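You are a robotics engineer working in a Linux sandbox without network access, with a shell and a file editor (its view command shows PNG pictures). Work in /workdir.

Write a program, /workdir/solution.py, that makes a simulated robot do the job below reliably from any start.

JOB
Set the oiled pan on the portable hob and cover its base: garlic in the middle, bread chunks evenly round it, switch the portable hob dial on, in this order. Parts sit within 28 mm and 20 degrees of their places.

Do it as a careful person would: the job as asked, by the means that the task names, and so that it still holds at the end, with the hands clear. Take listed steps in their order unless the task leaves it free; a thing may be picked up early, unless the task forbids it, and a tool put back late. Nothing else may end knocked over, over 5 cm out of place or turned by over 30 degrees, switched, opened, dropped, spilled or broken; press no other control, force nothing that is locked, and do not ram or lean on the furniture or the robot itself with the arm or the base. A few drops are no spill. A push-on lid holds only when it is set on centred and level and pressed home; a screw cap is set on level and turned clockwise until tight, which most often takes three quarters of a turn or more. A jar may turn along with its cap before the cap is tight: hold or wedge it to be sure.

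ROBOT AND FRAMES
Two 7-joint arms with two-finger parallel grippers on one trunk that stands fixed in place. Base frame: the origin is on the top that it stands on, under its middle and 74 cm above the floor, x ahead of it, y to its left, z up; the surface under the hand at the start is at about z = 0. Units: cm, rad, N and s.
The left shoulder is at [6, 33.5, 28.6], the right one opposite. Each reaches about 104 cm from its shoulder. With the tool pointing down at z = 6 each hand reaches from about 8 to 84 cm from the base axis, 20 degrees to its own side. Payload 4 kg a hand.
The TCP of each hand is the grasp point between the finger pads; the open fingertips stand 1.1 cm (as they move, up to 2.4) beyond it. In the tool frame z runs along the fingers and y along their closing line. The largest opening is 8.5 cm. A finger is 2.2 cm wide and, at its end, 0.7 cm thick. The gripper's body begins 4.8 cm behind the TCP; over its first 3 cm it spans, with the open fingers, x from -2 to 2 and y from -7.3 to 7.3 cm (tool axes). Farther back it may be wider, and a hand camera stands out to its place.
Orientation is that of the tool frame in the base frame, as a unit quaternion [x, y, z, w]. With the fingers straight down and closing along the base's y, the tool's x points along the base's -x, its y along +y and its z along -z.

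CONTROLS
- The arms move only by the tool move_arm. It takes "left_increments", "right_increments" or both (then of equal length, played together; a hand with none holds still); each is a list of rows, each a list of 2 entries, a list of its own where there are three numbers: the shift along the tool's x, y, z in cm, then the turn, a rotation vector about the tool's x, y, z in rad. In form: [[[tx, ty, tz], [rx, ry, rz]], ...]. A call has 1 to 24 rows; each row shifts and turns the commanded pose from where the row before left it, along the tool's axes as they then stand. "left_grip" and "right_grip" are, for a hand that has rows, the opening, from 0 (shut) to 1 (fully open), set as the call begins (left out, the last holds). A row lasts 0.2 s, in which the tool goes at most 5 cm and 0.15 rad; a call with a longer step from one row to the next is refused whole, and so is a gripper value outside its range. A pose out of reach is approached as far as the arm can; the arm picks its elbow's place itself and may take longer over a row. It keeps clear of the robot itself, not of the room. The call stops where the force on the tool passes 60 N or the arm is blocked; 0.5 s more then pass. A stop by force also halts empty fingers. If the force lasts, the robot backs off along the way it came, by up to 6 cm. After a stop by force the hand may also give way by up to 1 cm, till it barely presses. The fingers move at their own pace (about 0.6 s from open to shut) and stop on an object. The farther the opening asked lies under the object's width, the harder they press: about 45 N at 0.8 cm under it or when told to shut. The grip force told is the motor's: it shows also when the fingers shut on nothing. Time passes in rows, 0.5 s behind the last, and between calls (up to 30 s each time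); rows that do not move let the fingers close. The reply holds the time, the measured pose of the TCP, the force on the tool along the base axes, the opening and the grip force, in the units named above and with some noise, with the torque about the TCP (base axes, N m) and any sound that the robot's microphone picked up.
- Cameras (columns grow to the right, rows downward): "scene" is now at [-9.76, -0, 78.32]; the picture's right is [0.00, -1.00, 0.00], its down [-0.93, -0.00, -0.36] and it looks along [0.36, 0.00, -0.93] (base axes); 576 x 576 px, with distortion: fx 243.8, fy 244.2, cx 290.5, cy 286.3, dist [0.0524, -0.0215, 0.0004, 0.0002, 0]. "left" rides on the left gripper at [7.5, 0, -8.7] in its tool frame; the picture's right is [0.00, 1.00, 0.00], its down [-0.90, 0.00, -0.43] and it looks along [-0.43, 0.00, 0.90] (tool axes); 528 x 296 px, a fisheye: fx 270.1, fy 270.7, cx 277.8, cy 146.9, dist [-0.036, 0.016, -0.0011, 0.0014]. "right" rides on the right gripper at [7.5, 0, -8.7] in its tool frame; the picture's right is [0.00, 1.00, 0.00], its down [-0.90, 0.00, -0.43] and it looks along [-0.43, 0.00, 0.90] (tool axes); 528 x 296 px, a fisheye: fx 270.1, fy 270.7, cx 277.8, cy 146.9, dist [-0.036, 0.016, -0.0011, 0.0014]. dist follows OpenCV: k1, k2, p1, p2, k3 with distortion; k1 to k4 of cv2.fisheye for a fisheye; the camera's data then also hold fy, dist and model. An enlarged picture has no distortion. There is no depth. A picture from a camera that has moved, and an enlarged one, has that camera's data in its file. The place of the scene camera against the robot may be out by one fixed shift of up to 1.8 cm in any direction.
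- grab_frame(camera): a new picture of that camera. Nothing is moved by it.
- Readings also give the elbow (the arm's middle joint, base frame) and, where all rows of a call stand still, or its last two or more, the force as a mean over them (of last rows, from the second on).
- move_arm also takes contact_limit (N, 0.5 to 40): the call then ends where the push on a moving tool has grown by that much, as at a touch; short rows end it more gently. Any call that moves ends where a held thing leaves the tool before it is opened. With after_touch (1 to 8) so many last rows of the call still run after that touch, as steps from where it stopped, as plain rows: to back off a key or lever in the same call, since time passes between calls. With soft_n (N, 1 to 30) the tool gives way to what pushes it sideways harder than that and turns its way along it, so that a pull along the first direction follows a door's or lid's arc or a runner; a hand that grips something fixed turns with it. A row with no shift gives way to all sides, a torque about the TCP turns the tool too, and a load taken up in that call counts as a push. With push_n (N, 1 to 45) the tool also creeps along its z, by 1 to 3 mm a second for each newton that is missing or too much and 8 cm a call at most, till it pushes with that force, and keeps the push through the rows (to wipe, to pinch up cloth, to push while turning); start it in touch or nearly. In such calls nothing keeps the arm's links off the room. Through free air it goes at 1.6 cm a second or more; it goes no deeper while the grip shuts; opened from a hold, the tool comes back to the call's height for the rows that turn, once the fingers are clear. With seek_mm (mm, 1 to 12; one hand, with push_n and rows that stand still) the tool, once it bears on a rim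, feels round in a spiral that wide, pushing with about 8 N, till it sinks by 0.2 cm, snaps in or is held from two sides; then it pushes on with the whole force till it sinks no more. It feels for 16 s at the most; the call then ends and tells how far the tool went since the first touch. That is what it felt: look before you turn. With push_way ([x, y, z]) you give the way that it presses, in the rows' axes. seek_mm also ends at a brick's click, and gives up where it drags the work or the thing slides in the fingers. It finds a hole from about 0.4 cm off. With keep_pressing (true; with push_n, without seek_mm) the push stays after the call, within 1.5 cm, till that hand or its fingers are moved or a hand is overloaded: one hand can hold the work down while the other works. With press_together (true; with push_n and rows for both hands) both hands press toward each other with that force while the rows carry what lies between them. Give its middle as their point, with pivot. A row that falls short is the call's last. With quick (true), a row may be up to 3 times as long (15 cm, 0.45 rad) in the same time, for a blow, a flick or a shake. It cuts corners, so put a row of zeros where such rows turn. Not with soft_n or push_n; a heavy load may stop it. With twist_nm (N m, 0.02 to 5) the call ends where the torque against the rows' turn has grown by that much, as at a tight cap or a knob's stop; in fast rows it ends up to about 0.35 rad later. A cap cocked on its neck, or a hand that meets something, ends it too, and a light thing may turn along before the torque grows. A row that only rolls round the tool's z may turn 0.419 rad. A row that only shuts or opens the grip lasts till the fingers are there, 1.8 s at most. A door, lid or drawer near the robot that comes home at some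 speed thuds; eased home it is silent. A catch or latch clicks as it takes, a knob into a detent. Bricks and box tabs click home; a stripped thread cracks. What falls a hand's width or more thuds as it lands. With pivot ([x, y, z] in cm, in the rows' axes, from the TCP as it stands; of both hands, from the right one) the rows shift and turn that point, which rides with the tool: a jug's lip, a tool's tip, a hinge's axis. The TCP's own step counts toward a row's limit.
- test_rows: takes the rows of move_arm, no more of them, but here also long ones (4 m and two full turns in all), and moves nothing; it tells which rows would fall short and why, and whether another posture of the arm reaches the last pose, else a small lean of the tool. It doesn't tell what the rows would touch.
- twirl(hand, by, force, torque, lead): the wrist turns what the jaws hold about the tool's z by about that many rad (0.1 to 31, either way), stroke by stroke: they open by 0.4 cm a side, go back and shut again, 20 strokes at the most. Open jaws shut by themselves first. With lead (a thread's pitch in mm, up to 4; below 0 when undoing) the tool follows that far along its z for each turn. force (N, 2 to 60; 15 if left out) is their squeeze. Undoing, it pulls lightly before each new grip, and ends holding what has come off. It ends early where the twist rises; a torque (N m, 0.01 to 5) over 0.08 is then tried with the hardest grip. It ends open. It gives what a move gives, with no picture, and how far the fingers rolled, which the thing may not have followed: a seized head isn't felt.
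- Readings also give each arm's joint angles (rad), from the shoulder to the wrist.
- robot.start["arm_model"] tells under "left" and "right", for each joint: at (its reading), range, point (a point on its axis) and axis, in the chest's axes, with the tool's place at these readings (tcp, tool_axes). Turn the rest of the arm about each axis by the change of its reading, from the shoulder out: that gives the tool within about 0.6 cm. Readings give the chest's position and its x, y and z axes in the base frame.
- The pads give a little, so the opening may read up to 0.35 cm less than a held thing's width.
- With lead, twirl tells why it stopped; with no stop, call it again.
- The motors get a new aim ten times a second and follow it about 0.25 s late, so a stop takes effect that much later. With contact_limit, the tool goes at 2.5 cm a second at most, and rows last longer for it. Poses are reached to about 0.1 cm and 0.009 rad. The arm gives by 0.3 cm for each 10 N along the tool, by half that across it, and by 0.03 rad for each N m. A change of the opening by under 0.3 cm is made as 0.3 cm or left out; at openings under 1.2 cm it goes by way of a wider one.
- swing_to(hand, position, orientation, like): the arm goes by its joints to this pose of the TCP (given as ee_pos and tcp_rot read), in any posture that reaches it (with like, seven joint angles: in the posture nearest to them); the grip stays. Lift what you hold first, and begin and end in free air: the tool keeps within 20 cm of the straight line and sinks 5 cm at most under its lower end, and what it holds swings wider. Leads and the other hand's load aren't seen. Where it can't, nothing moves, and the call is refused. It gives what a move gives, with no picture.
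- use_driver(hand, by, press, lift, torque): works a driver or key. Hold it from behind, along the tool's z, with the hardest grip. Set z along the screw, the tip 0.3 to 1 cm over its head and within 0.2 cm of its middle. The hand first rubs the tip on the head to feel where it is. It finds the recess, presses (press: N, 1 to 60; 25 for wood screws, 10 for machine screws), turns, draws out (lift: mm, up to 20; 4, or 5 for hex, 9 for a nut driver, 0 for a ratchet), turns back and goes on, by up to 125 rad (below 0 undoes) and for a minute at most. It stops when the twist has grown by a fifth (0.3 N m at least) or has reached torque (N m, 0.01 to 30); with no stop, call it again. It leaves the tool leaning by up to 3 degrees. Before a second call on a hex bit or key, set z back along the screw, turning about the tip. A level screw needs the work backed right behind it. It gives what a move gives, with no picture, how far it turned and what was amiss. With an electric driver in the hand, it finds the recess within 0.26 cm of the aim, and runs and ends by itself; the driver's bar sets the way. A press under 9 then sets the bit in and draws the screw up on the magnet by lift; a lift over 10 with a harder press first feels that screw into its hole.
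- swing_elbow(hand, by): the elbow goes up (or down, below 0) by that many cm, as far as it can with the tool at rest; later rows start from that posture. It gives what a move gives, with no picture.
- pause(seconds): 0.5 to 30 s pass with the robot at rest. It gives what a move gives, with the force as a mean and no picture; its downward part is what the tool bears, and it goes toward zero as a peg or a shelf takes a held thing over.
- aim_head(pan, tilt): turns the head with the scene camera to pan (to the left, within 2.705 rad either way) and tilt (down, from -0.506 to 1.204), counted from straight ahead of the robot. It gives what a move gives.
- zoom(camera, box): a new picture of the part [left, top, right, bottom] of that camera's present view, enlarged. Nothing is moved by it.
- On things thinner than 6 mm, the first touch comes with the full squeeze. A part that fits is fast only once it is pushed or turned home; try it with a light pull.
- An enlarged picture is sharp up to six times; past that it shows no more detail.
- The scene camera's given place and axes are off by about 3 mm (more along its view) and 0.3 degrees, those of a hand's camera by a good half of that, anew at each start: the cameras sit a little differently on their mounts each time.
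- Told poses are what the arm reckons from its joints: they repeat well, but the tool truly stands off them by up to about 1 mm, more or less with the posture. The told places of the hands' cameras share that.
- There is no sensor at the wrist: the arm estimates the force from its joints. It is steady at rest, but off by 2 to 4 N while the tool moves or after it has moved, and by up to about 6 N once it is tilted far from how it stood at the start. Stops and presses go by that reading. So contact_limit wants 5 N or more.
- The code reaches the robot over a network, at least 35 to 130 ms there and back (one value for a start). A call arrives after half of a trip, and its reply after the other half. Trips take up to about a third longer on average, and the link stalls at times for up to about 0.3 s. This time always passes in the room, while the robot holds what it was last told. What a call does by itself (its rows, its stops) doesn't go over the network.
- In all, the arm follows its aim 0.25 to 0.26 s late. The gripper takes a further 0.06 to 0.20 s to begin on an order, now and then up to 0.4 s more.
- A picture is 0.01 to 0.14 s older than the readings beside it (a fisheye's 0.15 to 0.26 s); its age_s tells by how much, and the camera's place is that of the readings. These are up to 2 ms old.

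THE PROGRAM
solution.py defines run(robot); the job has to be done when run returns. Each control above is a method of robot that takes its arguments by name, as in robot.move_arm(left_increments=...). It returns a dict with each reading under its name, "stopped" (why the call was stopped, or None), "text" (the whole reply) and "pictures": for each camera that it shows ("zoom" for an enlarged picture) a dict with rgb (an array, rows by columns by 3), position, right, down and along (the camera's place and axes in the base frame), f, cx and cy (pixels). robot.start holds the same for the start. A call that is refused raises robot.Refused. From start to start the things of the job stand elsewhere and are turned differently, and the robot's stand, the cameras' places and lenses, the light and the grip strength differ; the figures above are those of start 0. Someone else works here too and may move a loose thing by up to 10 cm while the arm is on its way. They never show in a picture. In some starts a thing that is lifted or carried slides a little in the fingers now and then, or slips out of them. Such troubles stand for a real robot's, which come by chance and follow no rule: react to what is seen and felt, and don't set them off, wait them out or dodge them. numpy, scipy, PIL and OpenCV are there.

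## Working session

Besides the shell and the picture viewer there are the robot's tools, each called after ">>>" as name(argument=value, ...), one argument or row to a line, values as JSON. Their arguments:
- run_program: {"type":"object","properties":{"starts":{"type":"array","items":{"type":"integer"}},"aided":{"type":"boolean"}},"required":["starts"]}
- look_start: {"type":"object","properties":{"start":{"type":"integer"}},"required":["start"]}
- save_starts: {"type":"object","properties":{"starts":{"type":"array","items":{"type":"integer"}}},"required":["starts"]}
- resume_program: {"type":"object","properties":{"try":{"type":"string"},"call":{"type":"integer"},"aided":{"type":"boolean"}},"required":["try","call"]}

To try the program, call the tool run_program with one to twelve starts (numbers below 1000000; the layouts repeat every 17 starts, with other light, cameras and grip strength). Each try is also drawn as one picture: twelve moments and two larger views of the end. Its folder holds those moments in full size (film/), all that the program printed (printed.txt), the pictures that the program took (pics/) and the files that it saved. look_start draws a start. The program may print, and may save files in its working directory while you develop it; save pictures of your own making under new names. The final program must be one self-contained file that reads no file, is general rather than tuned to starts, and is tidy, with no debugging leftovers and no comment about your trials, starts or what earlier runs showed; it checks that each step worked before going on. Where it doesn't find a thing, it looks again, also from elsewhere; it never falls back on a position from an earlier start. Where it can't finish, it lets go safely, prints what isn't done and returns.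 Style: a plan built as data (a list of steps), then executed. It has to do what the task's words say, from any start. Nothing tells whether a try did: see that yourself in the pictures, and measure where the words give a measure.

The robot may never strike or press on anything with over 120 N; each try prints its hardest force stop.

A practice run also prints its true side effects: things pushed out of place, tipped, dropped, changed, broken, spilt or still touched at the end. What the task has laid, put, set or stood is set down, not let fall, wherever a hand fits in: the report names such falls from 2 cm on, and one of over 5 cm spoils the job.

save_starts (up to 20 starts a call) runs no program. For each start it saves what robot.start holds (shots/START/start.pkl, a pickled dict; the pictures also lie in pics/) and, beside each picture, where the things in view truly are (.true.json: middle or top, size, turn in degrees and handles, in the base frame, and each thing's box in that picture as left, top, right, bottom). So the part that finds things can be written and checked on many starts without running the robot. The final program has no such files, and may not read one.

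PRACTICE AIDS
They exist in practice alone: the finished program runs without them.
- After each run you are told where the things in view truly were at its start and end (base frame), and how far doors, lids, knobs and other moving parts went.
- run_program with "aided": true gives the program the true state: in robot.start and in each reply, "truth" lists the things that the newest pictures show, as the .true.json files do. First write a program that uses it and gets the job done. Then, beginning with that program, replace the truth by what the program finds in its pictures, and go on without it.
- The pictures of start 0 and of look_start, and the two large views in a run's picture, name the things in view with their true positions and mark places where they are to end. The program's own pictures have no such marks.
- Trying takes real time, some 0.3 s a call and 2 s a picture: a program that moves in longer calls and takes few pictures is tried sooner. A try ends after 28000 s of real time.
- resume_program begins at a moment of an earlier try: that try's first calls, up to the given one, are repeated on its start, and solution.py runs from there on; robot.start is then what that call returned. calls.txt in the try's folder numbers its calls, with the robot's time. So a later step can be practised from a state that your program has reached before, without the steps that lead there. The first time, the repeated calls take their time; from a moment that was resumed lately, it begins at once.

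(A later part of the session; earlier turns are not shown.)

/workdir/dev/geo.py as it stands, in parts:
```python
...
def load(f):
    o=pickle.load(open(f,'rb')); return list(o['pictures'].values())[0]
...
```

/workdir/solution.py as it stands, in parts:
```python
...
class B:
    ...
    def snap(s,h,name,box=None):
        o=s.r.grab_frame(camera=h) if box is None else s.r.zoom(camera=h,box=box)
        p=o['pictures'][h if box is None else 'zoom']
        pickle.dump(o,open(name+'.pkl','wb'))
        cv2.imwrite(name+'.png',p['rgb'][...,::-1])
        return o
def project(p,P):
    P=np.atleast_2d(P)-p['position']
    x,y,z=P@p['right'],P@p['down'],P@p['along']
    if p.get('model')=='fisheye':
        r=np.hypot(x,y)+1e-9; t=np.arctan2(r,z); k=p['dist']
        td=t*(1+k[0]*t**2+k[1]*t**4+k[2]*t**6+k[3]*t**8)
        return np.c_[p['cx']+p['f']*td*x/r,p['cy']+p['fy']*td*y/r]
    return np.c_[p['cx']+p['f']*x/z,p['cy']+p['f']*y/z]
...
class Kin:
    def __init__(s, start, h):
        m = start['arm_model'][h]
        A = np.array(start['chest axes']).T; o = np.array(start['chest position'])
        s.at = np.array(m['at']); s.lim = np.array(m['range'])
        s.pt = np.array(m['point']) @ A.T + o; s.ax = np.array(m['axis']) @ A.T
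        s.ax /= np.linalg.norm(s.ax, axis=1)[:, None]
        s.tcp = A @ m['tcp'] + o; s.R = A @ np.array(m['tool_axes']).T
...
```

View /workdir/dev/v.png

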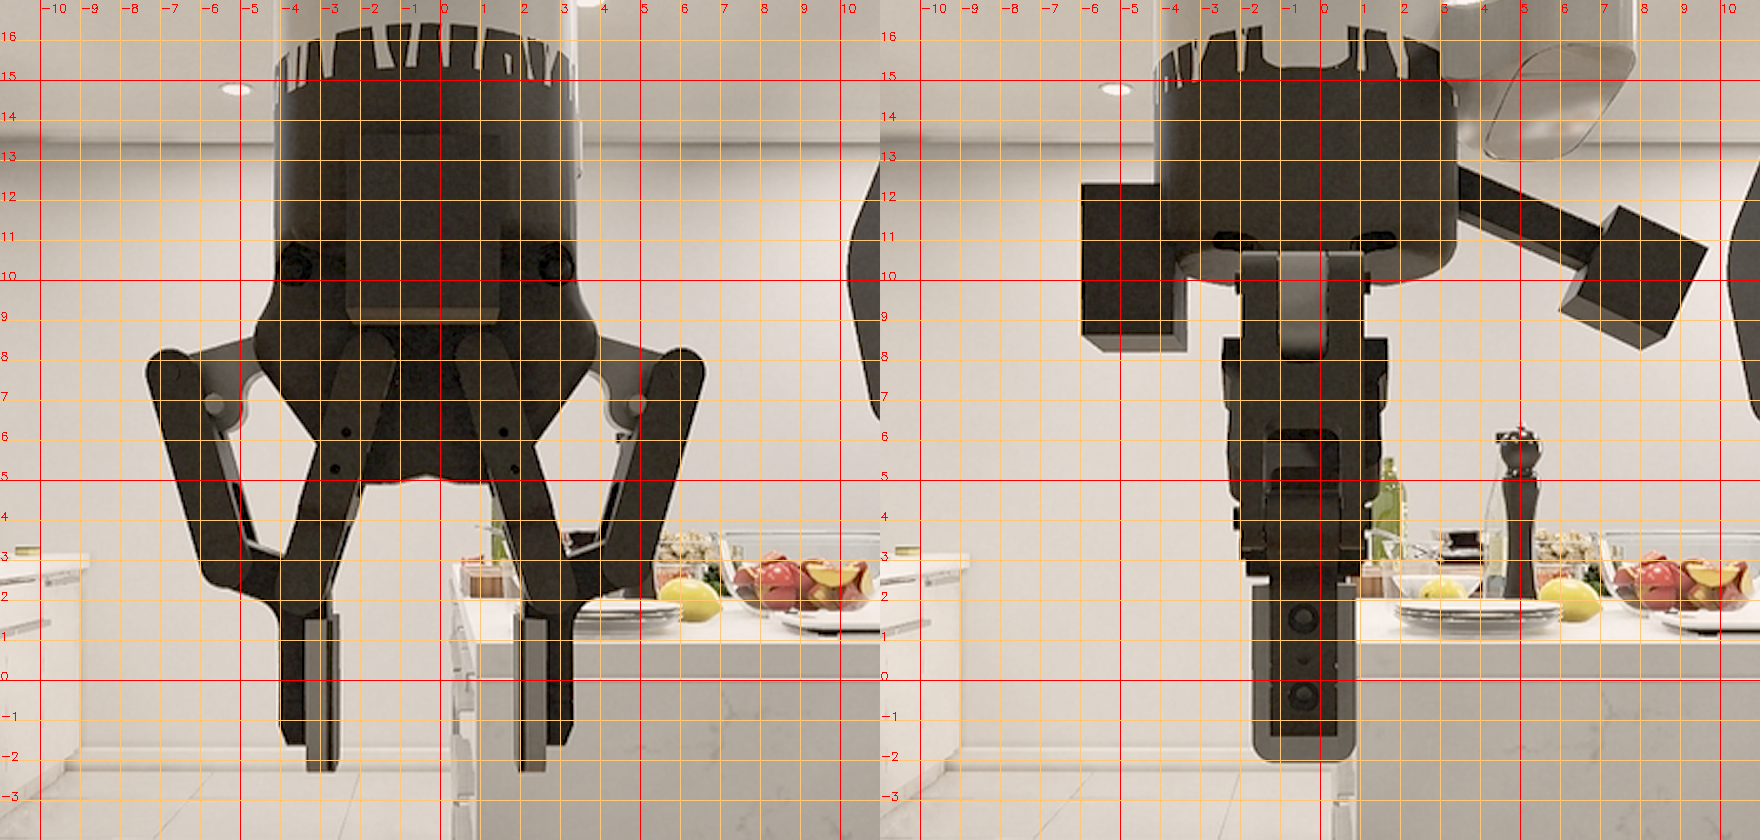

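```bash
cd /workdir
cat > dev/p1_geom.py <<'E'


# ------------------------------------------------------------------ poses and pictures

UP = np.array([0.0, 0.0, 1.0])


class Trouble(Exception):
    """A move or a look did not give what it should."""


def pose(place=(0, 0, 0), rotation=np.eye(3)):
    result = np.eye(4)
    result[:3, :3], result[:3, 3] = rotation, place
    return result


def spin(axis, angle):
    """The pose that turns about the x (0), y (1) or z (2) axis."""
    a, b = (axis + 1) % 3, (axis + 2) % 3
    result = np.eye(4)
    result[a, a] = result[b, b] = np.cos(angle)
    result[b, a], result[a, b] = np.sin(angle), -np.sin(angle)
    return result


def upright(place, yaw):
    return pose(place) @ spin(2, yaw)


def downward(place, yaw, pitch=0.0):
    """A tool pose with the fingers down, the camera on the side of yaw, and the fingers pitched towards it."""
    return upright(place, yaw) @ spin(0, np.pi) @ spin(1, pitch)


def raised(frame, height):
    return pose(height * UP) @ frame


def carry(frames, points):
    """Points given in one or many frames, in the axes that those frames stand in."""
    return points @ np.swapaxes(frames[..., :3, :3], -1, -2) + frames[..., None, :3, 3]


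def heading(angle):
    return np.stack([np.cos(angle), np.sin(angle), 0 * angle], -1)


def yaw_of(frame):
    return np.arctan2(frame[1, 0], frame[0, 0])


def wrapped(angle):
    return (angle + np.pi) % (2 * np.pi) - np.pi


def length(vectors):
    return np.linalg.norm(vectors, axis=-1)


def apart(a, b):
    """Distance and angle between two poses."""
    cosine = (np.trace(a[:3, :3].T @ b[:3, :3]) - 1) / 2
    return length(a[:3, 3] - b[:3, 3]), np.arccos(np.clip(cosine, -1, 1))


def between(a, b, share):
    turn = Rotation.from_matrix(a[:3, :3].T @ b[:3, :3]).as_rotvec()
    return pose(a[:3, 3] + share * (b[:3, 3] - a[:3, 3]), a[:3, :3] @ Rotation.from_rotvec(share * turn).as_matrix())


class Picture:
    """A hand camera's picture, with the geometry that links its pixels to the base frame."""

    def __init__(self, data):
        self.rgb = data.get("rgb")
        self.eye = np.array(data["position"], float)
        self.axes = np.array([data["right"], data["down"], data["along"]], float)
        self.focal = np.array([data["f"], data.get("fy", data["f"])])
        self.middle = np.array([data["cx"], data["cy"]])
        self.bend = data["dist"] if data.get("model") == "fisheye" else None

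    def pixels(self, points):
        local = (points - self.eye) @ self.axes.T
        if self.bend is None:
            return self.middle + self.focal * local[..., :2] / local[..., 2:]
        radius = length(local[..., :2]) + 1e-9
        angle = np.arctan2(radius, local[..., 2])
        bent = angle * np.polyval([*self.bend[::-1], 1], angle ** 2)
        return self.middle + self.focal * local[..., :2] * (bent / radius)[..., None]

    def sample(self, image, points):
        """The image, which has this picture's size, where a grid of points falls in it."""
        at = self.pixels(points).astype(np.float32)
        return cv2.remap(image, at[..., 0], at[..., 1], cv2.INTER_LINEAR)


# ------------------------------------------------------------------ solids, as functions that tell how far off points are

def beyond(excess):
    return length(np.maximum(excess, 0)) + np.minimum(excess.max(-1), 0)


def block(frame, low, high):
    back, middle, half = inv(frame), np.add(low, high) / 2, np.subtract(high, low) / 2
    return lambda points: beyond(np.abs(carry(back, points) - middle) - half)


def column(foot, radius, top):
    return lambda points: beyond(np.stack([length(points[..., :2] - foot[:2]) - radius, points[..., 2] - top], -1))


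def off_segment(points, a, b):
    along = np.subtract(b, a)
    share = np.clip((points - a) @ along / (along @ along), 0, 1)
    return length(points - a - share[..., None] * along)


def clearance(solids, balls):
    """The least gap between the solids and balls (x, y, z, radius), over the balls' last axis."""
    return np.min([(solid(balls[..., :3]) - balls[..., 3]).min(-1) for solid in solids], axis=0)


def carry_balls(frames, balls):
    centres = carry(frames, balls[:, :3])
    return np.concatenate([centres, np.broadcast_to(balls[:, 3:], centres[..., :1].shape)], -1)
E
cat > dev/p2_arm.py <<'E'


# ------------------------------------------------------------------ the arms

FULL_OPENING = 8.5
PAD_HALF_WIDTH, PAD_LENGTH = 1.1, 3.75
STILL = [[0, 0, 0], [0, 0, 0]]


def fingertip(opening):
    """How far the fingertips stand beyond the TCP; they swing on links."""
    return np.sqrt(5.75 ** 2 - (opening / 2 - 0.57) ** 2) - 3.3


def hand_balls(opening):
    """The hand and wrist as balls in the tool frame."""
    inner, tip = opening / 2, fingertip(opening)
    finger = [(x, inner + y, tip - up, 0) for x in np.linspace(-PAD_HALF_WIDTH, PAD_HALF_WIDTH, 3)
              for y in (0, 0.75) for up in (0, 0.9, 1.8, 2.7)]
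    finger += [(side * (0.73 + 0.62 * share), inner + 1.4 + 1.95 * share, tip - 0.65 - 4.2 * share, 0)
               for side in (-1, 0, 1) for share in np.linspace(0, 1, 7)]
    finger += [(0, inner + 2.0, tip - 6.0, 1.5), (0, inner / 2 + 3.8, -5.5, 1.6), (0, 5.7, -7.6, 1.6),
               (0, 2.0, -6.8, 2.1), (5.0, 2.5, -16, 3.3)]
    body = [(0, 0, -6.8, 2.1), (-4.3, 0, -10.5, 2.7), (8.2, 0, -10, 2.7), (0, 0, -12, 4.2), (0, 0, -16, 4.2),
            (0, 0, -21, 4.8), (0, 0, -26, 4.8), (0, 0, -31, 5.5)]
    return np.vstack([finger, np.multiply(finger, [1, -1, 1, 1]), body])


def eased(count):
    """Shares of a way, for rows that start and end gently."""
    pace = np.minimum(1, np.minimum(np.arange(count) + 1, count - np.arange(count)) / 2.5)
    return np.cumsum(pace) / pace.sum()


class Arm:
    """One arm: its reach with the elbow upright, its moves, its fingers and its camera."""

    def __init__(self, robot, side):
        self.robot, self.side, self.reply = robot, side, robot.start
        model = robot.start["arm_model"][side]
        shoulder, elbow, wrist = (np.array(model["point"][i]) for i in (1, 3, 5))
        self.foot = np.add(robot.start["chest position"], model["point"][0])
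        self.shoulder = np.array([*self.foot[:2], robot.start["chest position"][2] + shoulder[2]])
        self.upper, self.fore, self.hand = length(elbow - shoulder), length(wrist - elbow), length(model["tcp"] - wrist)
        self.sense = np.sign(model["axis"][0][2])
        self.limits = np.array(model["range"])[[0, 1, 3, 4, 5, 6], 1] - [0.3, 0.3, 0.04, 0.9, 0.1, 0.2]
        self.lens = {key: value for key, value in robot.start["pictures"][side].items() if key != "rgb"}
        view = Picture(self.lens)
        self.mount = inv(self.pose) @ pose(view.eye, view.axes.T)

    def reading(self, name):
        return np.array(self.reply[f"{self.side}_{name}"], float)

    @property
    def pose(self):
        return pose(self.reading("ee_pos"), Rotation.from_quat(self.reading("tcp_rot")).as_matrix())

    @property
    def opening(self):
        return float(self.reading("width"))

    def angles(self, tool):
        """The six angles that give a tool pose with the elbow upright."""
        wrist = tool[:3, 3] - self.hand * tool[:3, 2] - self.shoulder
        span = length(wrist)
        bend = np.arccos(np.clip((span ** 2 - self.upper ** 2 - self.fore ** 2) / (2 * self.upper * self.fore), -1, 1))
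        lean = np.arccos(wrist[2] / span) - np.arctan2(self.fore * np.sin(bend), self.upper + self.fore * np.cos(bend))
        swing = np.arctan2(wrist[1], wrist[0])
        rest = spin(1, -lean - bend) @ spin(2, -swing) @ tool
        return np.array([swing, lean, bend, np.arctan2(rest[1, 2], rest[0, 2]), np.arccos(np.clip(rest[2, 2], -1, 1)),
                         np.arctan2(-rest[2, 1], rest[2, 0])])

    def links(self, angles):
        """The elbow's place and the tool's pose at six angles."""
        swing, lean, bend, twist, nod, roll = angles
        elbow = pose(self.shoulder) @ spin(2, swing) @ spin(1, lean) @ pose(self.upper * UP)
        wrist = elbow @ spin(1, bend) @ pose(self.fore * UP) @ spin(2, twist) @ spin(1, nod)
        return elbow[:3, 3], wrist @ spin(2, roll + np.pi) @ pose(self.hand * UP)

    def reaches(self, *tools):
        """Whether the arm can pass through these poses, which lie close together."""
        angles = np.array([self.angles(tool) for tool in tools])
        return bool((np.abs(angles) < self.limits).all() and (angles[:, [2, 4]] > 0.3).all()
                    and (np.abs(np.diff(angles, axis=0)) < 2).all())

    def line(self, start, goal, step=2.5):
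        far, turn = apart(start, goal)
        return [between(start, goal, share) for share in eased(int(max(far / step, turn / 0.12)) + 2)]

    def arc(self, start, goal, step=3.5):
        """Poses from start to goal with all joints turning evenly, so that none runs into its stop."""
        first, last = self.angles(start), self.angles(goal)
        rough = [self.links(first + share * (last - first))[1] for share in np.linspace(0, 1, 11)]
        far, turn = 10 * np.max([apart(a, b) for a, b in zip(rough, rough[1:])], axis=0)
        shares = eased(int(max(far / step, turn / 0.135)) + 3)
        return [self.links(first + share * (last - first))[1] for share in shares[:-1]] + [goal]

    def order(self, rows, **options):
        self.reply = self.robot.move_arm(**{f"{self.side}_increments": rows}, **options)

    def follow(self, path, **options):
        """Move through the poses and come to rest on the last."""
        steps = [inv(a) @ b for a, b in zip([self.pose] + path, path)]
        rows = [[step[:3, 3].tolist(), Rotation.from_matrix(step[:3, :3]).as_rotvec().tolist()] for step in steps]
        rows.append(STILL)
        for first in range(0, len(rows), 24):
            self.order(rows[first:first + 24], **options)
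            if self.reply["stopped"]:
                raise Trouble(f"the {self.side} arm {self.reply['stopped']}")
        far, turn = apart(self.pose, path[-1])
        if far > 0.7 or turn > 0.08:
            raise Trouble(f"the {self.side} arm fell {far:.1f} cm and {turn:.2f} rad short")

    def slide(self, goal, step=2.5, **options):
        self.follow(self.line(self.pose, goal, step), **options)

    def swing(self, goal):
        """Go to a pose in free air by the joints, ending with the elbow upright."""
        swing, lean, bend, twist, nod, roll = self.angles(goal)
        like = [self.sense * swing, lean, 0, bend, -self.sense * twist, nod, -self.sense * roll]
        self.reply = self.robot.swing_to(hand=self.side, position=goal[:3, 3].tolist(), like=[float(q) for q in like],
                                         orientation=Rotation.from_matrix(goal[:3, :3]).as_quat().tolist())

    def grip(self, opening):
        """Set the fingers and wait until they have come to rest."""
        self.order([STILL] * 3, **{f"{self.side}_grip": float(np.clip(opening / FULL_OPENING, 0, 1))})
        for _ in range(4):
            before = self.opening
            if abs(before - opening) < 0.08:
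                break
            self.order([STILL] * 2)
            if abs(self.opening - before) < 0.04:
                break

    def look(self):
        return Picture(self.robot.grab_frame(camera=self.side)["pictures"][self.side])

    def view_from(self, tool):
        """The camera's geometry at a tool pose, without a picture."""
        right, down, along, eye = (tool @ self.mount)[:3].T
        return Picture({**self.lens, "position": eye, "right": right, "down": down, "along": along})

    def look_closely(self, point, radius):
        """An enlarged picture of what lies within a radius of a point."""
        view = self.view_from(self.pose)
        middle, half = view.pixels(point), view.focal[0] * radius / length(point - view.eye)
        size = self.robot.start["pictures"][self.side]["rgb"].shape[1::-1]
        middle = np.clip(middle, half, np.subtract(size, half))
        box = [int(round(edge)) for edge in (*np.maximum(middle - half, 0), *np.minimum(middle + half, size))]
        return Picture(self.robot.zoom(camera=self.side, box=box)["pictures"]["zoom"])

    def aimed_at(self, point, distance, yaw, pitch):
        """The tool pose whose camera has the point at a distance, in the part of its view above the fingers."""
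        tool = downward((0, 0, 0), yaw, pitch)
        camera = tool @ self.mount @ spin(0, 0.2) @ pose(distance * UP)
        return pose(point - camera[:3, 3]) @ tool

    def route(self, start, goal, solids, balls, margin):
        """A path between two poses that keeps the balls clear of the solids: as low as may be, or None."""
        ends = clearance(solids, carry_balls(np.array([start, goal]), balls))
        low, high = sorted([start[2, 3], goal[2, 3]])
        for level in (low, high, high + 3, high + 7, high + 12, high + 20):
            first, last = (raised(end, max(0, level - end[2, 3])) for end in (start, goal))
            if not (self.reaches(first) and self.reaches(last, goal)):
                continue
            legs = [self.line(start, first) if level > start[2, 3] + 0.2 else [], self.arc(first, last),
                    self.line(last, goal) if level > goal[2, 3] + 0.2 else []]
            needs = [min(margin, ends[0] - 0.1), min(margin, ends.min() - 0.1), min(margin, ends[1] - 0.1)]
            if all(clearance(solids, carry_balls(np.array(leg), balls)).min() >= need
                   for leg, need in zip(legs, needs) if leg):
                return sum(legs, [])
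        return None
E
cat > dev/head.py <<'E'
import cv2
import numpy as np
from numpy.linalg import inv
from scipy.spatial.transform import Rotation
E
cat > dev/collect.py <<'E'

import pickle
def keep(name,pic):
    pickle.dump(dict(rgb=pic.rgb,position=pic.eye,right=pic.axes[0],down=pic.axes[1],along=pic.axes[2],f=pic.focal[0],fy=pic.focal[1],cx=pic.middle[0],cy=pic.middle[1],dist=pic.bend,model='fisheye' if pic.bend is not None else None),open(name+'.pkl','wb'))
def run(robot):
    L,R=Arm(robot,'left'),Arm(robot,'right')
    truth=robot.start['truth']; pickle.dump(truth,open('truth.pkl','wb'))
    get=lambda n:[t for t in truth if t['name']==n]
    H=np.array(get('portable hob dial')[0]['centre'])*[1,1,0]+[15,6.5,0]; lf=get('leaflet')[0]
    solids=[lambda p:p[...,2],block(pose(H),(-17.5,-13,0),(12.5,13,7.5)),column(R.foot,6,60),column(np.zeros(3),6,90),
            block(upright(np.array(lf['centre'])*[1,1,0],np.radians(lf['yaw']+90))@pose((-9.65,0,0))@spin(1,0.45),(0,-22,0),(10,22,30)),block(pose(),(0,-60,0),(60,0,5))]
    for a in (L,R): a.slide(raised(a.pose,38-a.pose[2,3]))
    def survey(a,x,y): return a.aimed_at(np.array([x,y,0.]),46,a.sense*-0.0,0.25)
    L.swing(survey(L,42,40)); R.swing(survey(R,42,-36))
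    balls=hand_balls(8.5)
    for a,pts in ((L,[(42,40),(42,14),(22,14),(24,40)]),(R,[(42,-36),(42,-12),(22,-12),(24,-36)])):
        for x,y in pts:
            g=survey(a,x,y)
            if not a.reaches(g): print('no reach',x,y,a.angles(g)); continue
            a.follow(a.arc(a.pose,g)); keep(f's_{a.side}_{x}_{y}',a.look())
        if a is L: a.follow(a.arc(a.pose,survey(a,30,45)))
    C=sorted(get('bread chunk'),key=lambda t:-t['tilt']); rs=np.random.RandomState(int(C[0]['centre'][0]*10))
    C=[c for c in C if c['tilt']>5]+[C[i] for i in rs.permutation(8) if C[i]['tilt']<=5][:3]+get('garlic clove')
    for i,c in enumerate(C):
        P=np.array(c['centre'])+rs.uniform(-.6,.6,3); opts=[]
        for yaw in np.radians(np.arange(0,360,30)):
            for pitch in (0.25,-0.25) if c['tilt']<60 else (0.25,-0.25,-0.6):
                g=R.aimed_at(P,25,yaw,pitch)
                if R.reaches(g) and clearance(solids,carry_balls(g,balls))>2: opts.append((g,(R.view_from(g).eye-P)/25))
        chosen=[min(opts,key=lambda o:-o[1][2]+0.02*abs(R.angles(o[0])[5]))]
        for k in range(2 if c['tilt']<60 else 7): chosen.append(max(opts,key=lambda o:min(length(o[1]-q[1]) for q in chosen)))
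        for k,(g,d) in enumerate(sorted(chosen,key=lambda o:R.angles(o[0])[5]*(1 if R.angles(R.pose)[5]<0 else -1))):
            path=R.route(R.pose,g,solids,balls,1.5)
            if path is None: print('no route'); continue
            try: R.follow(path)
            except Trouble as e: print(e,R.angles(g).round(2),R.reading('joint angles')); continue
            keep(f"z_{truth.index(c)}_{k}",R.look_closely(P,4.8))
        print(c['centre'],len(opts),'elbow off',round(length(R.links(R.angles(R.pose))[0]-R.reading('elbow')),1),R.reply['time'])
E
cat dev/head.py dev/p1_geom.py dev/p2_arm.py dev/collect.py > solution.py
cat > dev/t2.py <<'E'
import pickle,types
exec(open('solution.py').read())
r=types.SimpleNamespace(start=pickle.load(open('shots/0/start.pkl','rb')))
for s in ('left','right'):
    a=Arm(r,s); print(a.upper,a.fore,a.hand,a.shoulder,a.mount.round(2))
    g=a.aimed_at(np.array([40,10,0.]),30,0.5,0.25); print(apart(a.links(a.angles(g))[1],g),a.angles(g),a.view_from(g).pixels(np.array([40,10,0.])),g[:3,3],a.view_from(g).eye)
E
python dev/t2.py
```

```text
42.08356686403851 31.436968683382943 30.950105007899406 [ 6.   33.   28.59] [[-0.   -0.9  -0.43  7.55]
 [ 1.   -0.   -0.   -0.02]
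 [ 0.   -0.43  0.9  -8.77]
 [ 0.    0.    0.    1.  ]]
(np.float64(7.32410687763558e-15), np.float64(0.0)) [-0.91170534  0.29267974  1.93758192  0.31814744  0.89614773 -1.60957052] [277.79144995  92.83665061] [35.37069517  7.43086536 19.63473234] [39.87794013  9.91317121 29.99997717]
42.088309540773906 31.446068116697834 30.950059773771034 [  6.   -33.    28.59] [[-0.   -0.9  -0.43  7.47]
 [ 1.    0.   -0.    0.04]
 [ 0.   -0.43  0.9  -8.77]
 [ 0.    0.    0.    1.  ]]
(np.float64(1.0695084443661336e-14), np.float64(0.0)) [ 1.01856264  0.41820869  1.73933011 -0.17640367  0.7736296   0.63191457] [277.81563287  92.83646003] [35.4239292   7.51746781 19.65299797] [39.88956552  9.91427951 29.99841173]
```

>>> run_program(
  starts=[0,3,6,8,10,15],
  aided=true,
)

```text
start 0: the program ran to its end; ended at 95 s after 55 calls; force stops 0; side effects: none; picture: runs/011_start0/film.png
truly, at the start (base frame, cm): oiled pan middle [47.2, 26.5, 3.3], turned 15.0 degrees; garlic clove middle [43.6, -16.4, 0.9], turned -55.0 degrees; bread chunk middle [27.3, -11.7, 2.3], turned -178.0 degrees; bread chunk middle [29.6, -38.6, 2.4], turned -73.0 degrees; bread chunk middle [13.4, -18.8, 1.5], turned -22.0 degrees; bread chunk middle [22.6, -34.9, 3.1], turned -23.0 degrees; bread chunk middle [39.9, -41.7, 1.5], turned 63.0 degrees; bread chunk middle [15.7, -27.1, 1.5], turned 80.0 degrees; bread chunk middle [37.8, -24.9, 3.1], turned 91.0 degrees; bread chunk middle [40.6, -34.9, 3.1], turned -162.0 degrees; portable hob dial middle [18.8, -3.1, 6.3], turned to 0.0 degrees (shut 0.0, open 90.0); leaflet middle [57.4, -26.6, 13.3], turned -90.0 degrees; bread board middle [30.0, -25.1, 0.8], turned -90.0 degrees
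truly, at the end (base frame, cm): oiled pan middle [47.2, 26.5, 3.3], turned 15.0 degrees; garlic clove middle [43.6, -16.4, 0.9], turned -55.0 degrees; bread chunk middle [27.3, -11.7, 2.3], turned -178.0 degrees; bread chunk middle [29.6, -38.6, 2.4], turned -73.0 degrees; bread chunk middle [13.4, -18.8, 1.5], turned -22.0 degrees; bread chunk middle [22.6, -34.9, 3.1], turned -23.0 degrees; bread chunk middle [39.9, -41.7, 1.5], turned 63.0 degrees; bread chunk middle [15.7, -27.1, 1.5], turned 80.0 degrees; bread chunk middle [37.8, -24.9, 3.1], turned 91.0 degrees; bread chunk middle [40.6, -34.9, 3.1], turned -162.0 degrees; portable hob dial middle [18.8, -3.1, 6.3], turned to 0.0 degrees (shut 0.0, open 90.0); leaflet middle [57.4, -26.6, 13.3], turned -90.0 degrees; bread board middle [30.0, -25.1, 0.8], turned -90.0 degrees
truly, parts that move: portable hob dial turns from 0 (shut) to 90 (open) degrees: 0 at the start, 0 to 0 on the way, 0 at the end
[27.3, -11.7, 2.3] 22 elbow off 1.8 51.4
[29.6, -38.6, 2.4] 17 elbow off 2.8 61.3
[39.9, -41.7, 1.5] 22 elbow off 1.7 69.2
[37.8, -24.9, 3.1] 22 elbow off 1.6 77.2
no route
[15.7, -27.1, 1.5] 7 elbow off 0.5 85.7
[43.6, -16.4, 0.9] 18 elbow off 1.9 95.0

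start 3: the program ran to its end; ended at 113 s after 63 calls; force stops 0; side effects: none; picture: runs/011_start3/film.png
truly, at the start (base frame, cm): oiled pan middle [34.5, 46.7, 3.3], turned -133.0 degrees; garlic clove middle [23.1, -1.2, 0.8], turned 176.0 degrees; bread chunk middle [39.8, -30.7, 1.5], turned -115.0 degrees; bread chunk middle [24.1, -22.1, 3.1], turned 164.0 degrees; bread chunk middle [35.3, -7.5, 3.1], turned -6.0 degrees; bread chunk middle [49.6, -8.0, 2.0], turned 6.0 degrees; bread chunk middle [34.9, -22.8, 3.1], turned -4.0 degrees; bread chunk middle [19.1, -9.7, 1.5], turned -107.0 degrees; bread chunk middle [42.8, -14.9, 3.1], turned 91.0 degrees; bread chunk middle [32.1, -29.5, 1.5], turned -66.0 degrees; portable hob dial middle [23.8, 6.9, 6.3], turned to 0.0 degrees (shut 0.0, open 90.0); leaflet middle [62.4, -16.6, 13.3], turned -90.0 degrees; bread board middle [35.0, -15.1, 0.8], turned -90.0 degrees
truly, at the end (base frame, cm): oiled pan middle [34.5, 46.7, 3.3], turned -133.0 degrees; garlic clove middle [23.1, -1.2, 0.8], turned 176.0 degrees; bread chunk middle [39.8, -30.7, 1.5], turned -115.0 degrees; bread chunk middle [24.1, -22.1, 3.1], turned 164.0 degrees; bread chunk middle [35.3, -7.5, 3.1], turned -6.0 degrees; bread chunk middle [49.6, -8.0, 2.0], turned 6.0 degrees; bread chunk middle [34.9, -22.8, 3.1], turned -4.0 degrees; bread chunk middle [19.1, -9.7, 1.5], turned -107.0 degrees; bread chunk middle [42.8, -14.9, 3.1], turned 91.0 degrees; bread chunk middle [32.1, -29.5, 1.5], turned -66.0 degrees; portable hob dial middle [23.8, 6.9, 6.3], turned to 0.0 degrees (shut 0.0, open 90.0); bread board middle [35.0, -15.1, 0.8], turned -90.0 degrees; leaflet middle [62.4, -16.6, 13.3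], turned -90.0 degrees
truly, parts that move: portable hob dial turns from 0 (shut) to 90 (open) degrees: 0 at the start, 0 to 0 on the way, 0 at the end
[49.6, -8.0, 2.0] 15 elbow off 13.2 56.2
[19.1, -9.7, 1.5] 14 elbow off 0.1 69.3
[35.3, -7.5, 3.1] 22 elbow off 1.3 78.9
[24.1, -22.1, 3.1] 16 elbow off 5.0 87.6
[23.1, -1.2, 0.8] 26 elbow off 18.2 112.6

start 6: the program ran to its end; ended at 77 s after 43 calls; force stops 0; side effects: none; picture: runs/011_start6/film.png
truly, at the start (base frame, cm): oiled pan middle [41.7, 39.6, 3.3], turned 94.0 degrees; garlic clove middle [30.0, -24.4, 2.5], turned 152.0 degrees; bread chunk middle [47.5, -24.0, 3.1], turned -44.0 degrees; bread chunk middle [30.3, -39.9, 3.1], turned -164.0 degrees; bread chunk middle [37.1, -21.7, 3.1], turned -5.0 degrees; bread chunk middle [28.1, -31.2, 3.1], turned -69.0 degrees; bread chunk middle [28.8, -46.7, 1.5], turned 16.0 degrees; bread chunk middle [42.0, -45.5, 1.5], turned 101.0 degrees; bread chunk middle [17.8, -37.1, 1.5], turned 135.0 degrees; bread chunk middle [19.2, -28.0, 1.5], turned -48.0 degrees; portable hob dial middle [23.8, -8.1, 6.3], turned to 0.0 degrees (shut 0.0, open 90.0); bread board middle [37.0, -29.3, 0.8], turned -89.0 degrees; leaflet middle [62.4, -31.6, 13.3], turned -90.0 degrees
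truly, at the end (base frame, cm): oiled pan middle [41.7, 39.6, 3.3], turned 94.0 degrees; garlic clove middle [30.0, -24.4, 2.5], turned 152.0 degrees; bread chunk middle [47.5, -24.0, 3.1], turned -44.0 degrees; bread chunk middle [30.3, -39.9, 3.1], turned -164.0 degrees; bread chunk middle [37.1, -21.7, 3.1], turned -5.0 degrees; bread chunk middle [28.1, -31.2, 3.1], turned -69.0 degrees; bread chunk middle [28.8, -46.7, 1.5], turned 16.0 degrees; bread chunk middle [42.0, -45.5, 1.5], turned 101.0 degrees; bread chunk middle [17.8, -37.1, 1.5], turned 135.0 degrees; bread chunk middle [19.2, -28.0, 1.5], turned -48.0 degrees; portable hob dial middle [23.8, -8.1, 6.3], turned to 0.0 degrees (shut 0.0, open 90.0); bread board middle [37.0, -29.3, 0.8], turned -89.0 degrees; leaflet middle [62.4, -31.6, 13.3], turned -90.0 degrees
truly, parts that move: portable hob dial turns from 0 (shut) to 90 (open) degrees: 0 at the start, 0 to 0 on the way, 0 at the end
[28.8, -46.7, 1.5] 18 elbow off 6.8 49.9
[42.0, -45.5, 1.5] 22 elbow off 19.8 59.7
no route
[17.8, -37.1, 1.5] 8 elbow off 0.5 67.9
[30.0, -24.4, 2.5] 18 elbow off 5.9 77.3

start 8: the program ran to its end; ended at 107 s after 62 calls; force stops 0; side effects: none; picture: runs/011_start8/film.png
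truly, at the start (base frame, cm): oiled pan middle [39.0, 43.8, 3.3], turned 49.0 degrees; garlic clove middle [21.6, -24.3, 0.9], turned 50.0 degrees; bread chunk middle [24.1, -9.3, 3.1], turned -58.0 degrees; bread chunk middle [37.9, -29.2, 1.5], turned 22.0 degrees; bread chunk middle [35.3, -7.5, 3.1], turned -6.0 degrees; bread chunk middle [20.3, -17.0, 1.5], turned 100.0 degrees; bread chunk middle [32.3, -31.3, 1.5], turned 32.0 degrees; bread chunk middle [50.8, -8.5, 1.2], turned -167.0 degrees; bread chunk middle [42.8, -14.9, 3.1], turned 91.0 degrees; bread chunk middle [18.9, 0.7, 1.5], turned 83.0 degrees; portable hob dial middle [23.8, 6.9, 6.3], turned to 0.0 degrees (shut 0.0, open 90.0); leaflet middle [62.4, -16.6, 13.3], turned -90.0 degrees; bread board middle [35.0, -15.1, 0.8], turned -90.0 degrees
truly, at the end (base frame, cm): oiled pan middle [39.0, 43.8, 3.3], turned 49.0 degrees; garlic clove middle [21.6, -24.3, 0.9], turned 50.0 degrees; bread chunk middle [24.1, -9.3, 3.1], turned -58.0 degrees; bread chunk middle [37.9, -29.2, 1.5], turned 22.0 degrees; bread chunk middle [35.3, -7.5, 3.1], turned -6.0 degrees; bread chunk middle [20.3, -17.0, 1.5], turned 100.0 degrees; bread chunk middle [32.3, -31.3, 1.5], turned 32.0 degrees; bread chunk middle [50.8, -8.5, 1.2], turned -167.0 degrees; bread chunk middle [42.8, -14.9, 3.1], turned 91.0 degrees; bread chunk middle [18.9, 0.7, 1.5], turned 83.0 degrees; portable hob dial middle [23.8, 6.9, 6.3], turned to 0.0 degrees (shut 0.0, open 90.0); bread board middle [35.0, -15.1, 0.8], turned -90.0 degrees; leaflet middle [62.4, -16.6, 13.3], turned -90.0 degrees
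truly, parts that move: portable hob dial turns from 0 (shut) to 90 (open) degrees: 0 at the start, 0 to 0 on the way, 0 at the end
[50.8, -8.5, 1.2] 17 elbow off 19.9 68.6
[37.9, -29.2, 1.5] 22 elbow off 6.6 78.7
[18.9, 0.7, 1.5] 16 elbow off 11.7 88.0
[42.8, -14.9, 3.1] 22 elbow off 5.4 96.9
[21.6, -24.3, 0.9] 11 elbow off 0.4 106.7

start 10: the program ran to its end; ended at 107 s after 61 calls; force stops 0; side effects: none; picture: runs/011_start10/film.png
truly, at the start (base frame, cm): oiled pan middle [45.1, 36.2, 3.3], turned 161.0 degrees; garlic clove middle [28.1, -39.7, 2.5], turned -85.0 degrees; bread chunk middle [21.4, -42.8, 1.5], turned 12.0 degrees; bread chunk middle [32.4, -47.7, 1.5], turned -125.0 degrees; bread chunk middle [36.8, -23.0, 3.1], turned -7.0 degrees; bread chunk middle [33.7, -31.2, 3.1], turned 127.0 degrees; bread chunk middle [36.1, -38.2, 3.1], turned -5.0 degrees; bread chunk middle [46.6, -16.6, 1.5], turned 166.0 degrees; bread chunk middle [44.1, -30.6, 3.1], turned 89.0 degrees; bread chunk middle [28.6, -18.8, 3.1], turned -148.0 degrees; portable hob dial middle [23.8, -8.1, 6.3], turned to 0.0 degrees (shut 0.0, open 90.0); leaflet middle [62.4, -32.4, 13.3], turned -90.0 degrees; bread board middle [36.3, -30.6, 0.8], turned -91.0 degrees
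truly, at the end (base frame, cm): oiled pan middle [45.1, 36.2, 3.3], turned 161.0 degrees; garlic clove middle [28.1, -39.7, 2.5], turned -85.0 degrees; bread chunk middle [21.4, -42.8, 1.5], turned 12.0 degrees; bread chunk middle [32.4, -47.7, 1.5], turned -125.0 degrees; bread chunk middle [36.8, -23.0, 3.1], turned -7.0 degrees; bread chunk middle [33.7, -31.2, 3.1], turned 127.0 degrees; bread chunk middle [36.1, -38.2, 3.1], turned -5.0 degrees; bread chunk middle [46.6, -16.6, 1.5], turned 166.0 degrees; bread chunk middle [44.1, -30.6, 3.1], turned 89.0 degrees; bread chunk middle [28.6, -18.8, 3.1], turned -148.0 degrees; portable hob dial middle [23.8, -8.1, 6.3], turned to 0.0 degrees (shut 0.0, open 90.0); bread board middle [36.3, -30.6, 0.8], turned -91.0 degrees; leaflet middle [62.4, -32.4, 13.3], turned -90.0 degrees
truly, parts that move: portable hob dial turns from 0 (shut) to 90 (open) degrees: 0 at the start, 0 to 0 on the way, 0 at the end
[46.6, -16.6, 1.5] 28 elbow off 20.5 70.0
[28.6, -18.8, 3.1] 19 elbow off 10.9 80.9
[36.8, -23.0, 3.1] 22 elbow off 12.0 89.7
[44.1, -30.6, 3.1] 22 elbow off 20.1 97.6
[28.1, -39.7, 2.5] 17 elbow off 11.1 106.3

start 15: the program ran to its end; ended at 104 s after 62 calls; force stops 0; side effects: none; picture: runs/011_start15/film.png
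truly, at the start (base frame, cm): oiled pan middle [34.5, 37.1, 3.3], turned 63.0 degrees; garlic clove middle [28.8, -36.9, 0.9], turned -81.0 degrees; bread chunk middle [18.5, -17.8, 1.5], turned 72.0 degrees; bread chunk middle [18.2, -26.0, 1.5], turned 141.0 degrees; bread chunk middle [35.3, -12.5, 3.1], turned -6.0 degrees; bread chunk middle [25.8, -27.2, 3.1], turned -63.0 degrees; bread chunk middle [34.9, -27.7, 3.1], turned -4.0 degrees; bread chunk middle [47.4, -6.3, 2.0], turned 29.0 degrees; bread chunk middle [42.8, -19.9, 3.1], turned 91.0 degrees; bread chunk middle [42.5, -31.5, 3.1], turned -178.0 degrees; portable hob dial middle [23.8, 1.9, 6.3], turned to 0.0 degrees (shut 0.0, open 90.0); leaflet middle [61.1, -22.7, 13.3], turned -91.0 degrees; bread board middle [35.0, -20.1, 0.8], turned -90.0 degrees
truly, at the end (base frame, cm): oiled pan middle [34.5, 37.1, 3.3], turned 63.0 degrees; garlic clove middle [28.8, -36.9, 0.9], turned -81.0 degrees; bread chunk middle [18.5, -17.8, 1.5], turned 72.0 degrees; bread chunk middle [18.2, -26.0, 1.5], turned 141.0 degrees; bread chunk middle [35.3, -12.5, 3.1], turned -6.0 degrees; bread chunk middle [25.8, -27.2, 3.1], turned -63.0 degrees; bread chunk middle [34.9, -27.7, 3.1], turned -4.0 degrees; bread chunk middle [47.4, -6.3, 2.0], turned 29.0 degrees; bread chunk middle [42.8, -19.9, 3.1], turned 91.0 degrees; bread chunk middle [42.5, -31.5, 3.1], turned -178.0 degrees; portable hob dial middle [23.8, 1.9, 6.3], turned to 0.0 degrees (shut 0.0, open 90.0); bread board middle [35.0, -20.1, 0.8], turned -90.0 degrees; leaflet middle [61.1, -22.7, 13.3], turned -91.0 degrees
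truly, parts that move: portable hob dial turns from 0 (shut) to 90 (open) degrees: 0 at the start, 0 to 0 on the way, 0 at the end
[47.4, -6.3, 2.0] 26 elbow off 27.6 67.4
[42.8, -19.9, 3.1] 22 elbow off 8.6 78.8
[34.9, -27.7, 3.1] 21 elbow off 14.4 87.0
[42.5, -31.5, 3.1] 22 elbow off 9.4 95.6
[28.8, -36.9, 0.9] 15 elbow off 2.2 104.1
```

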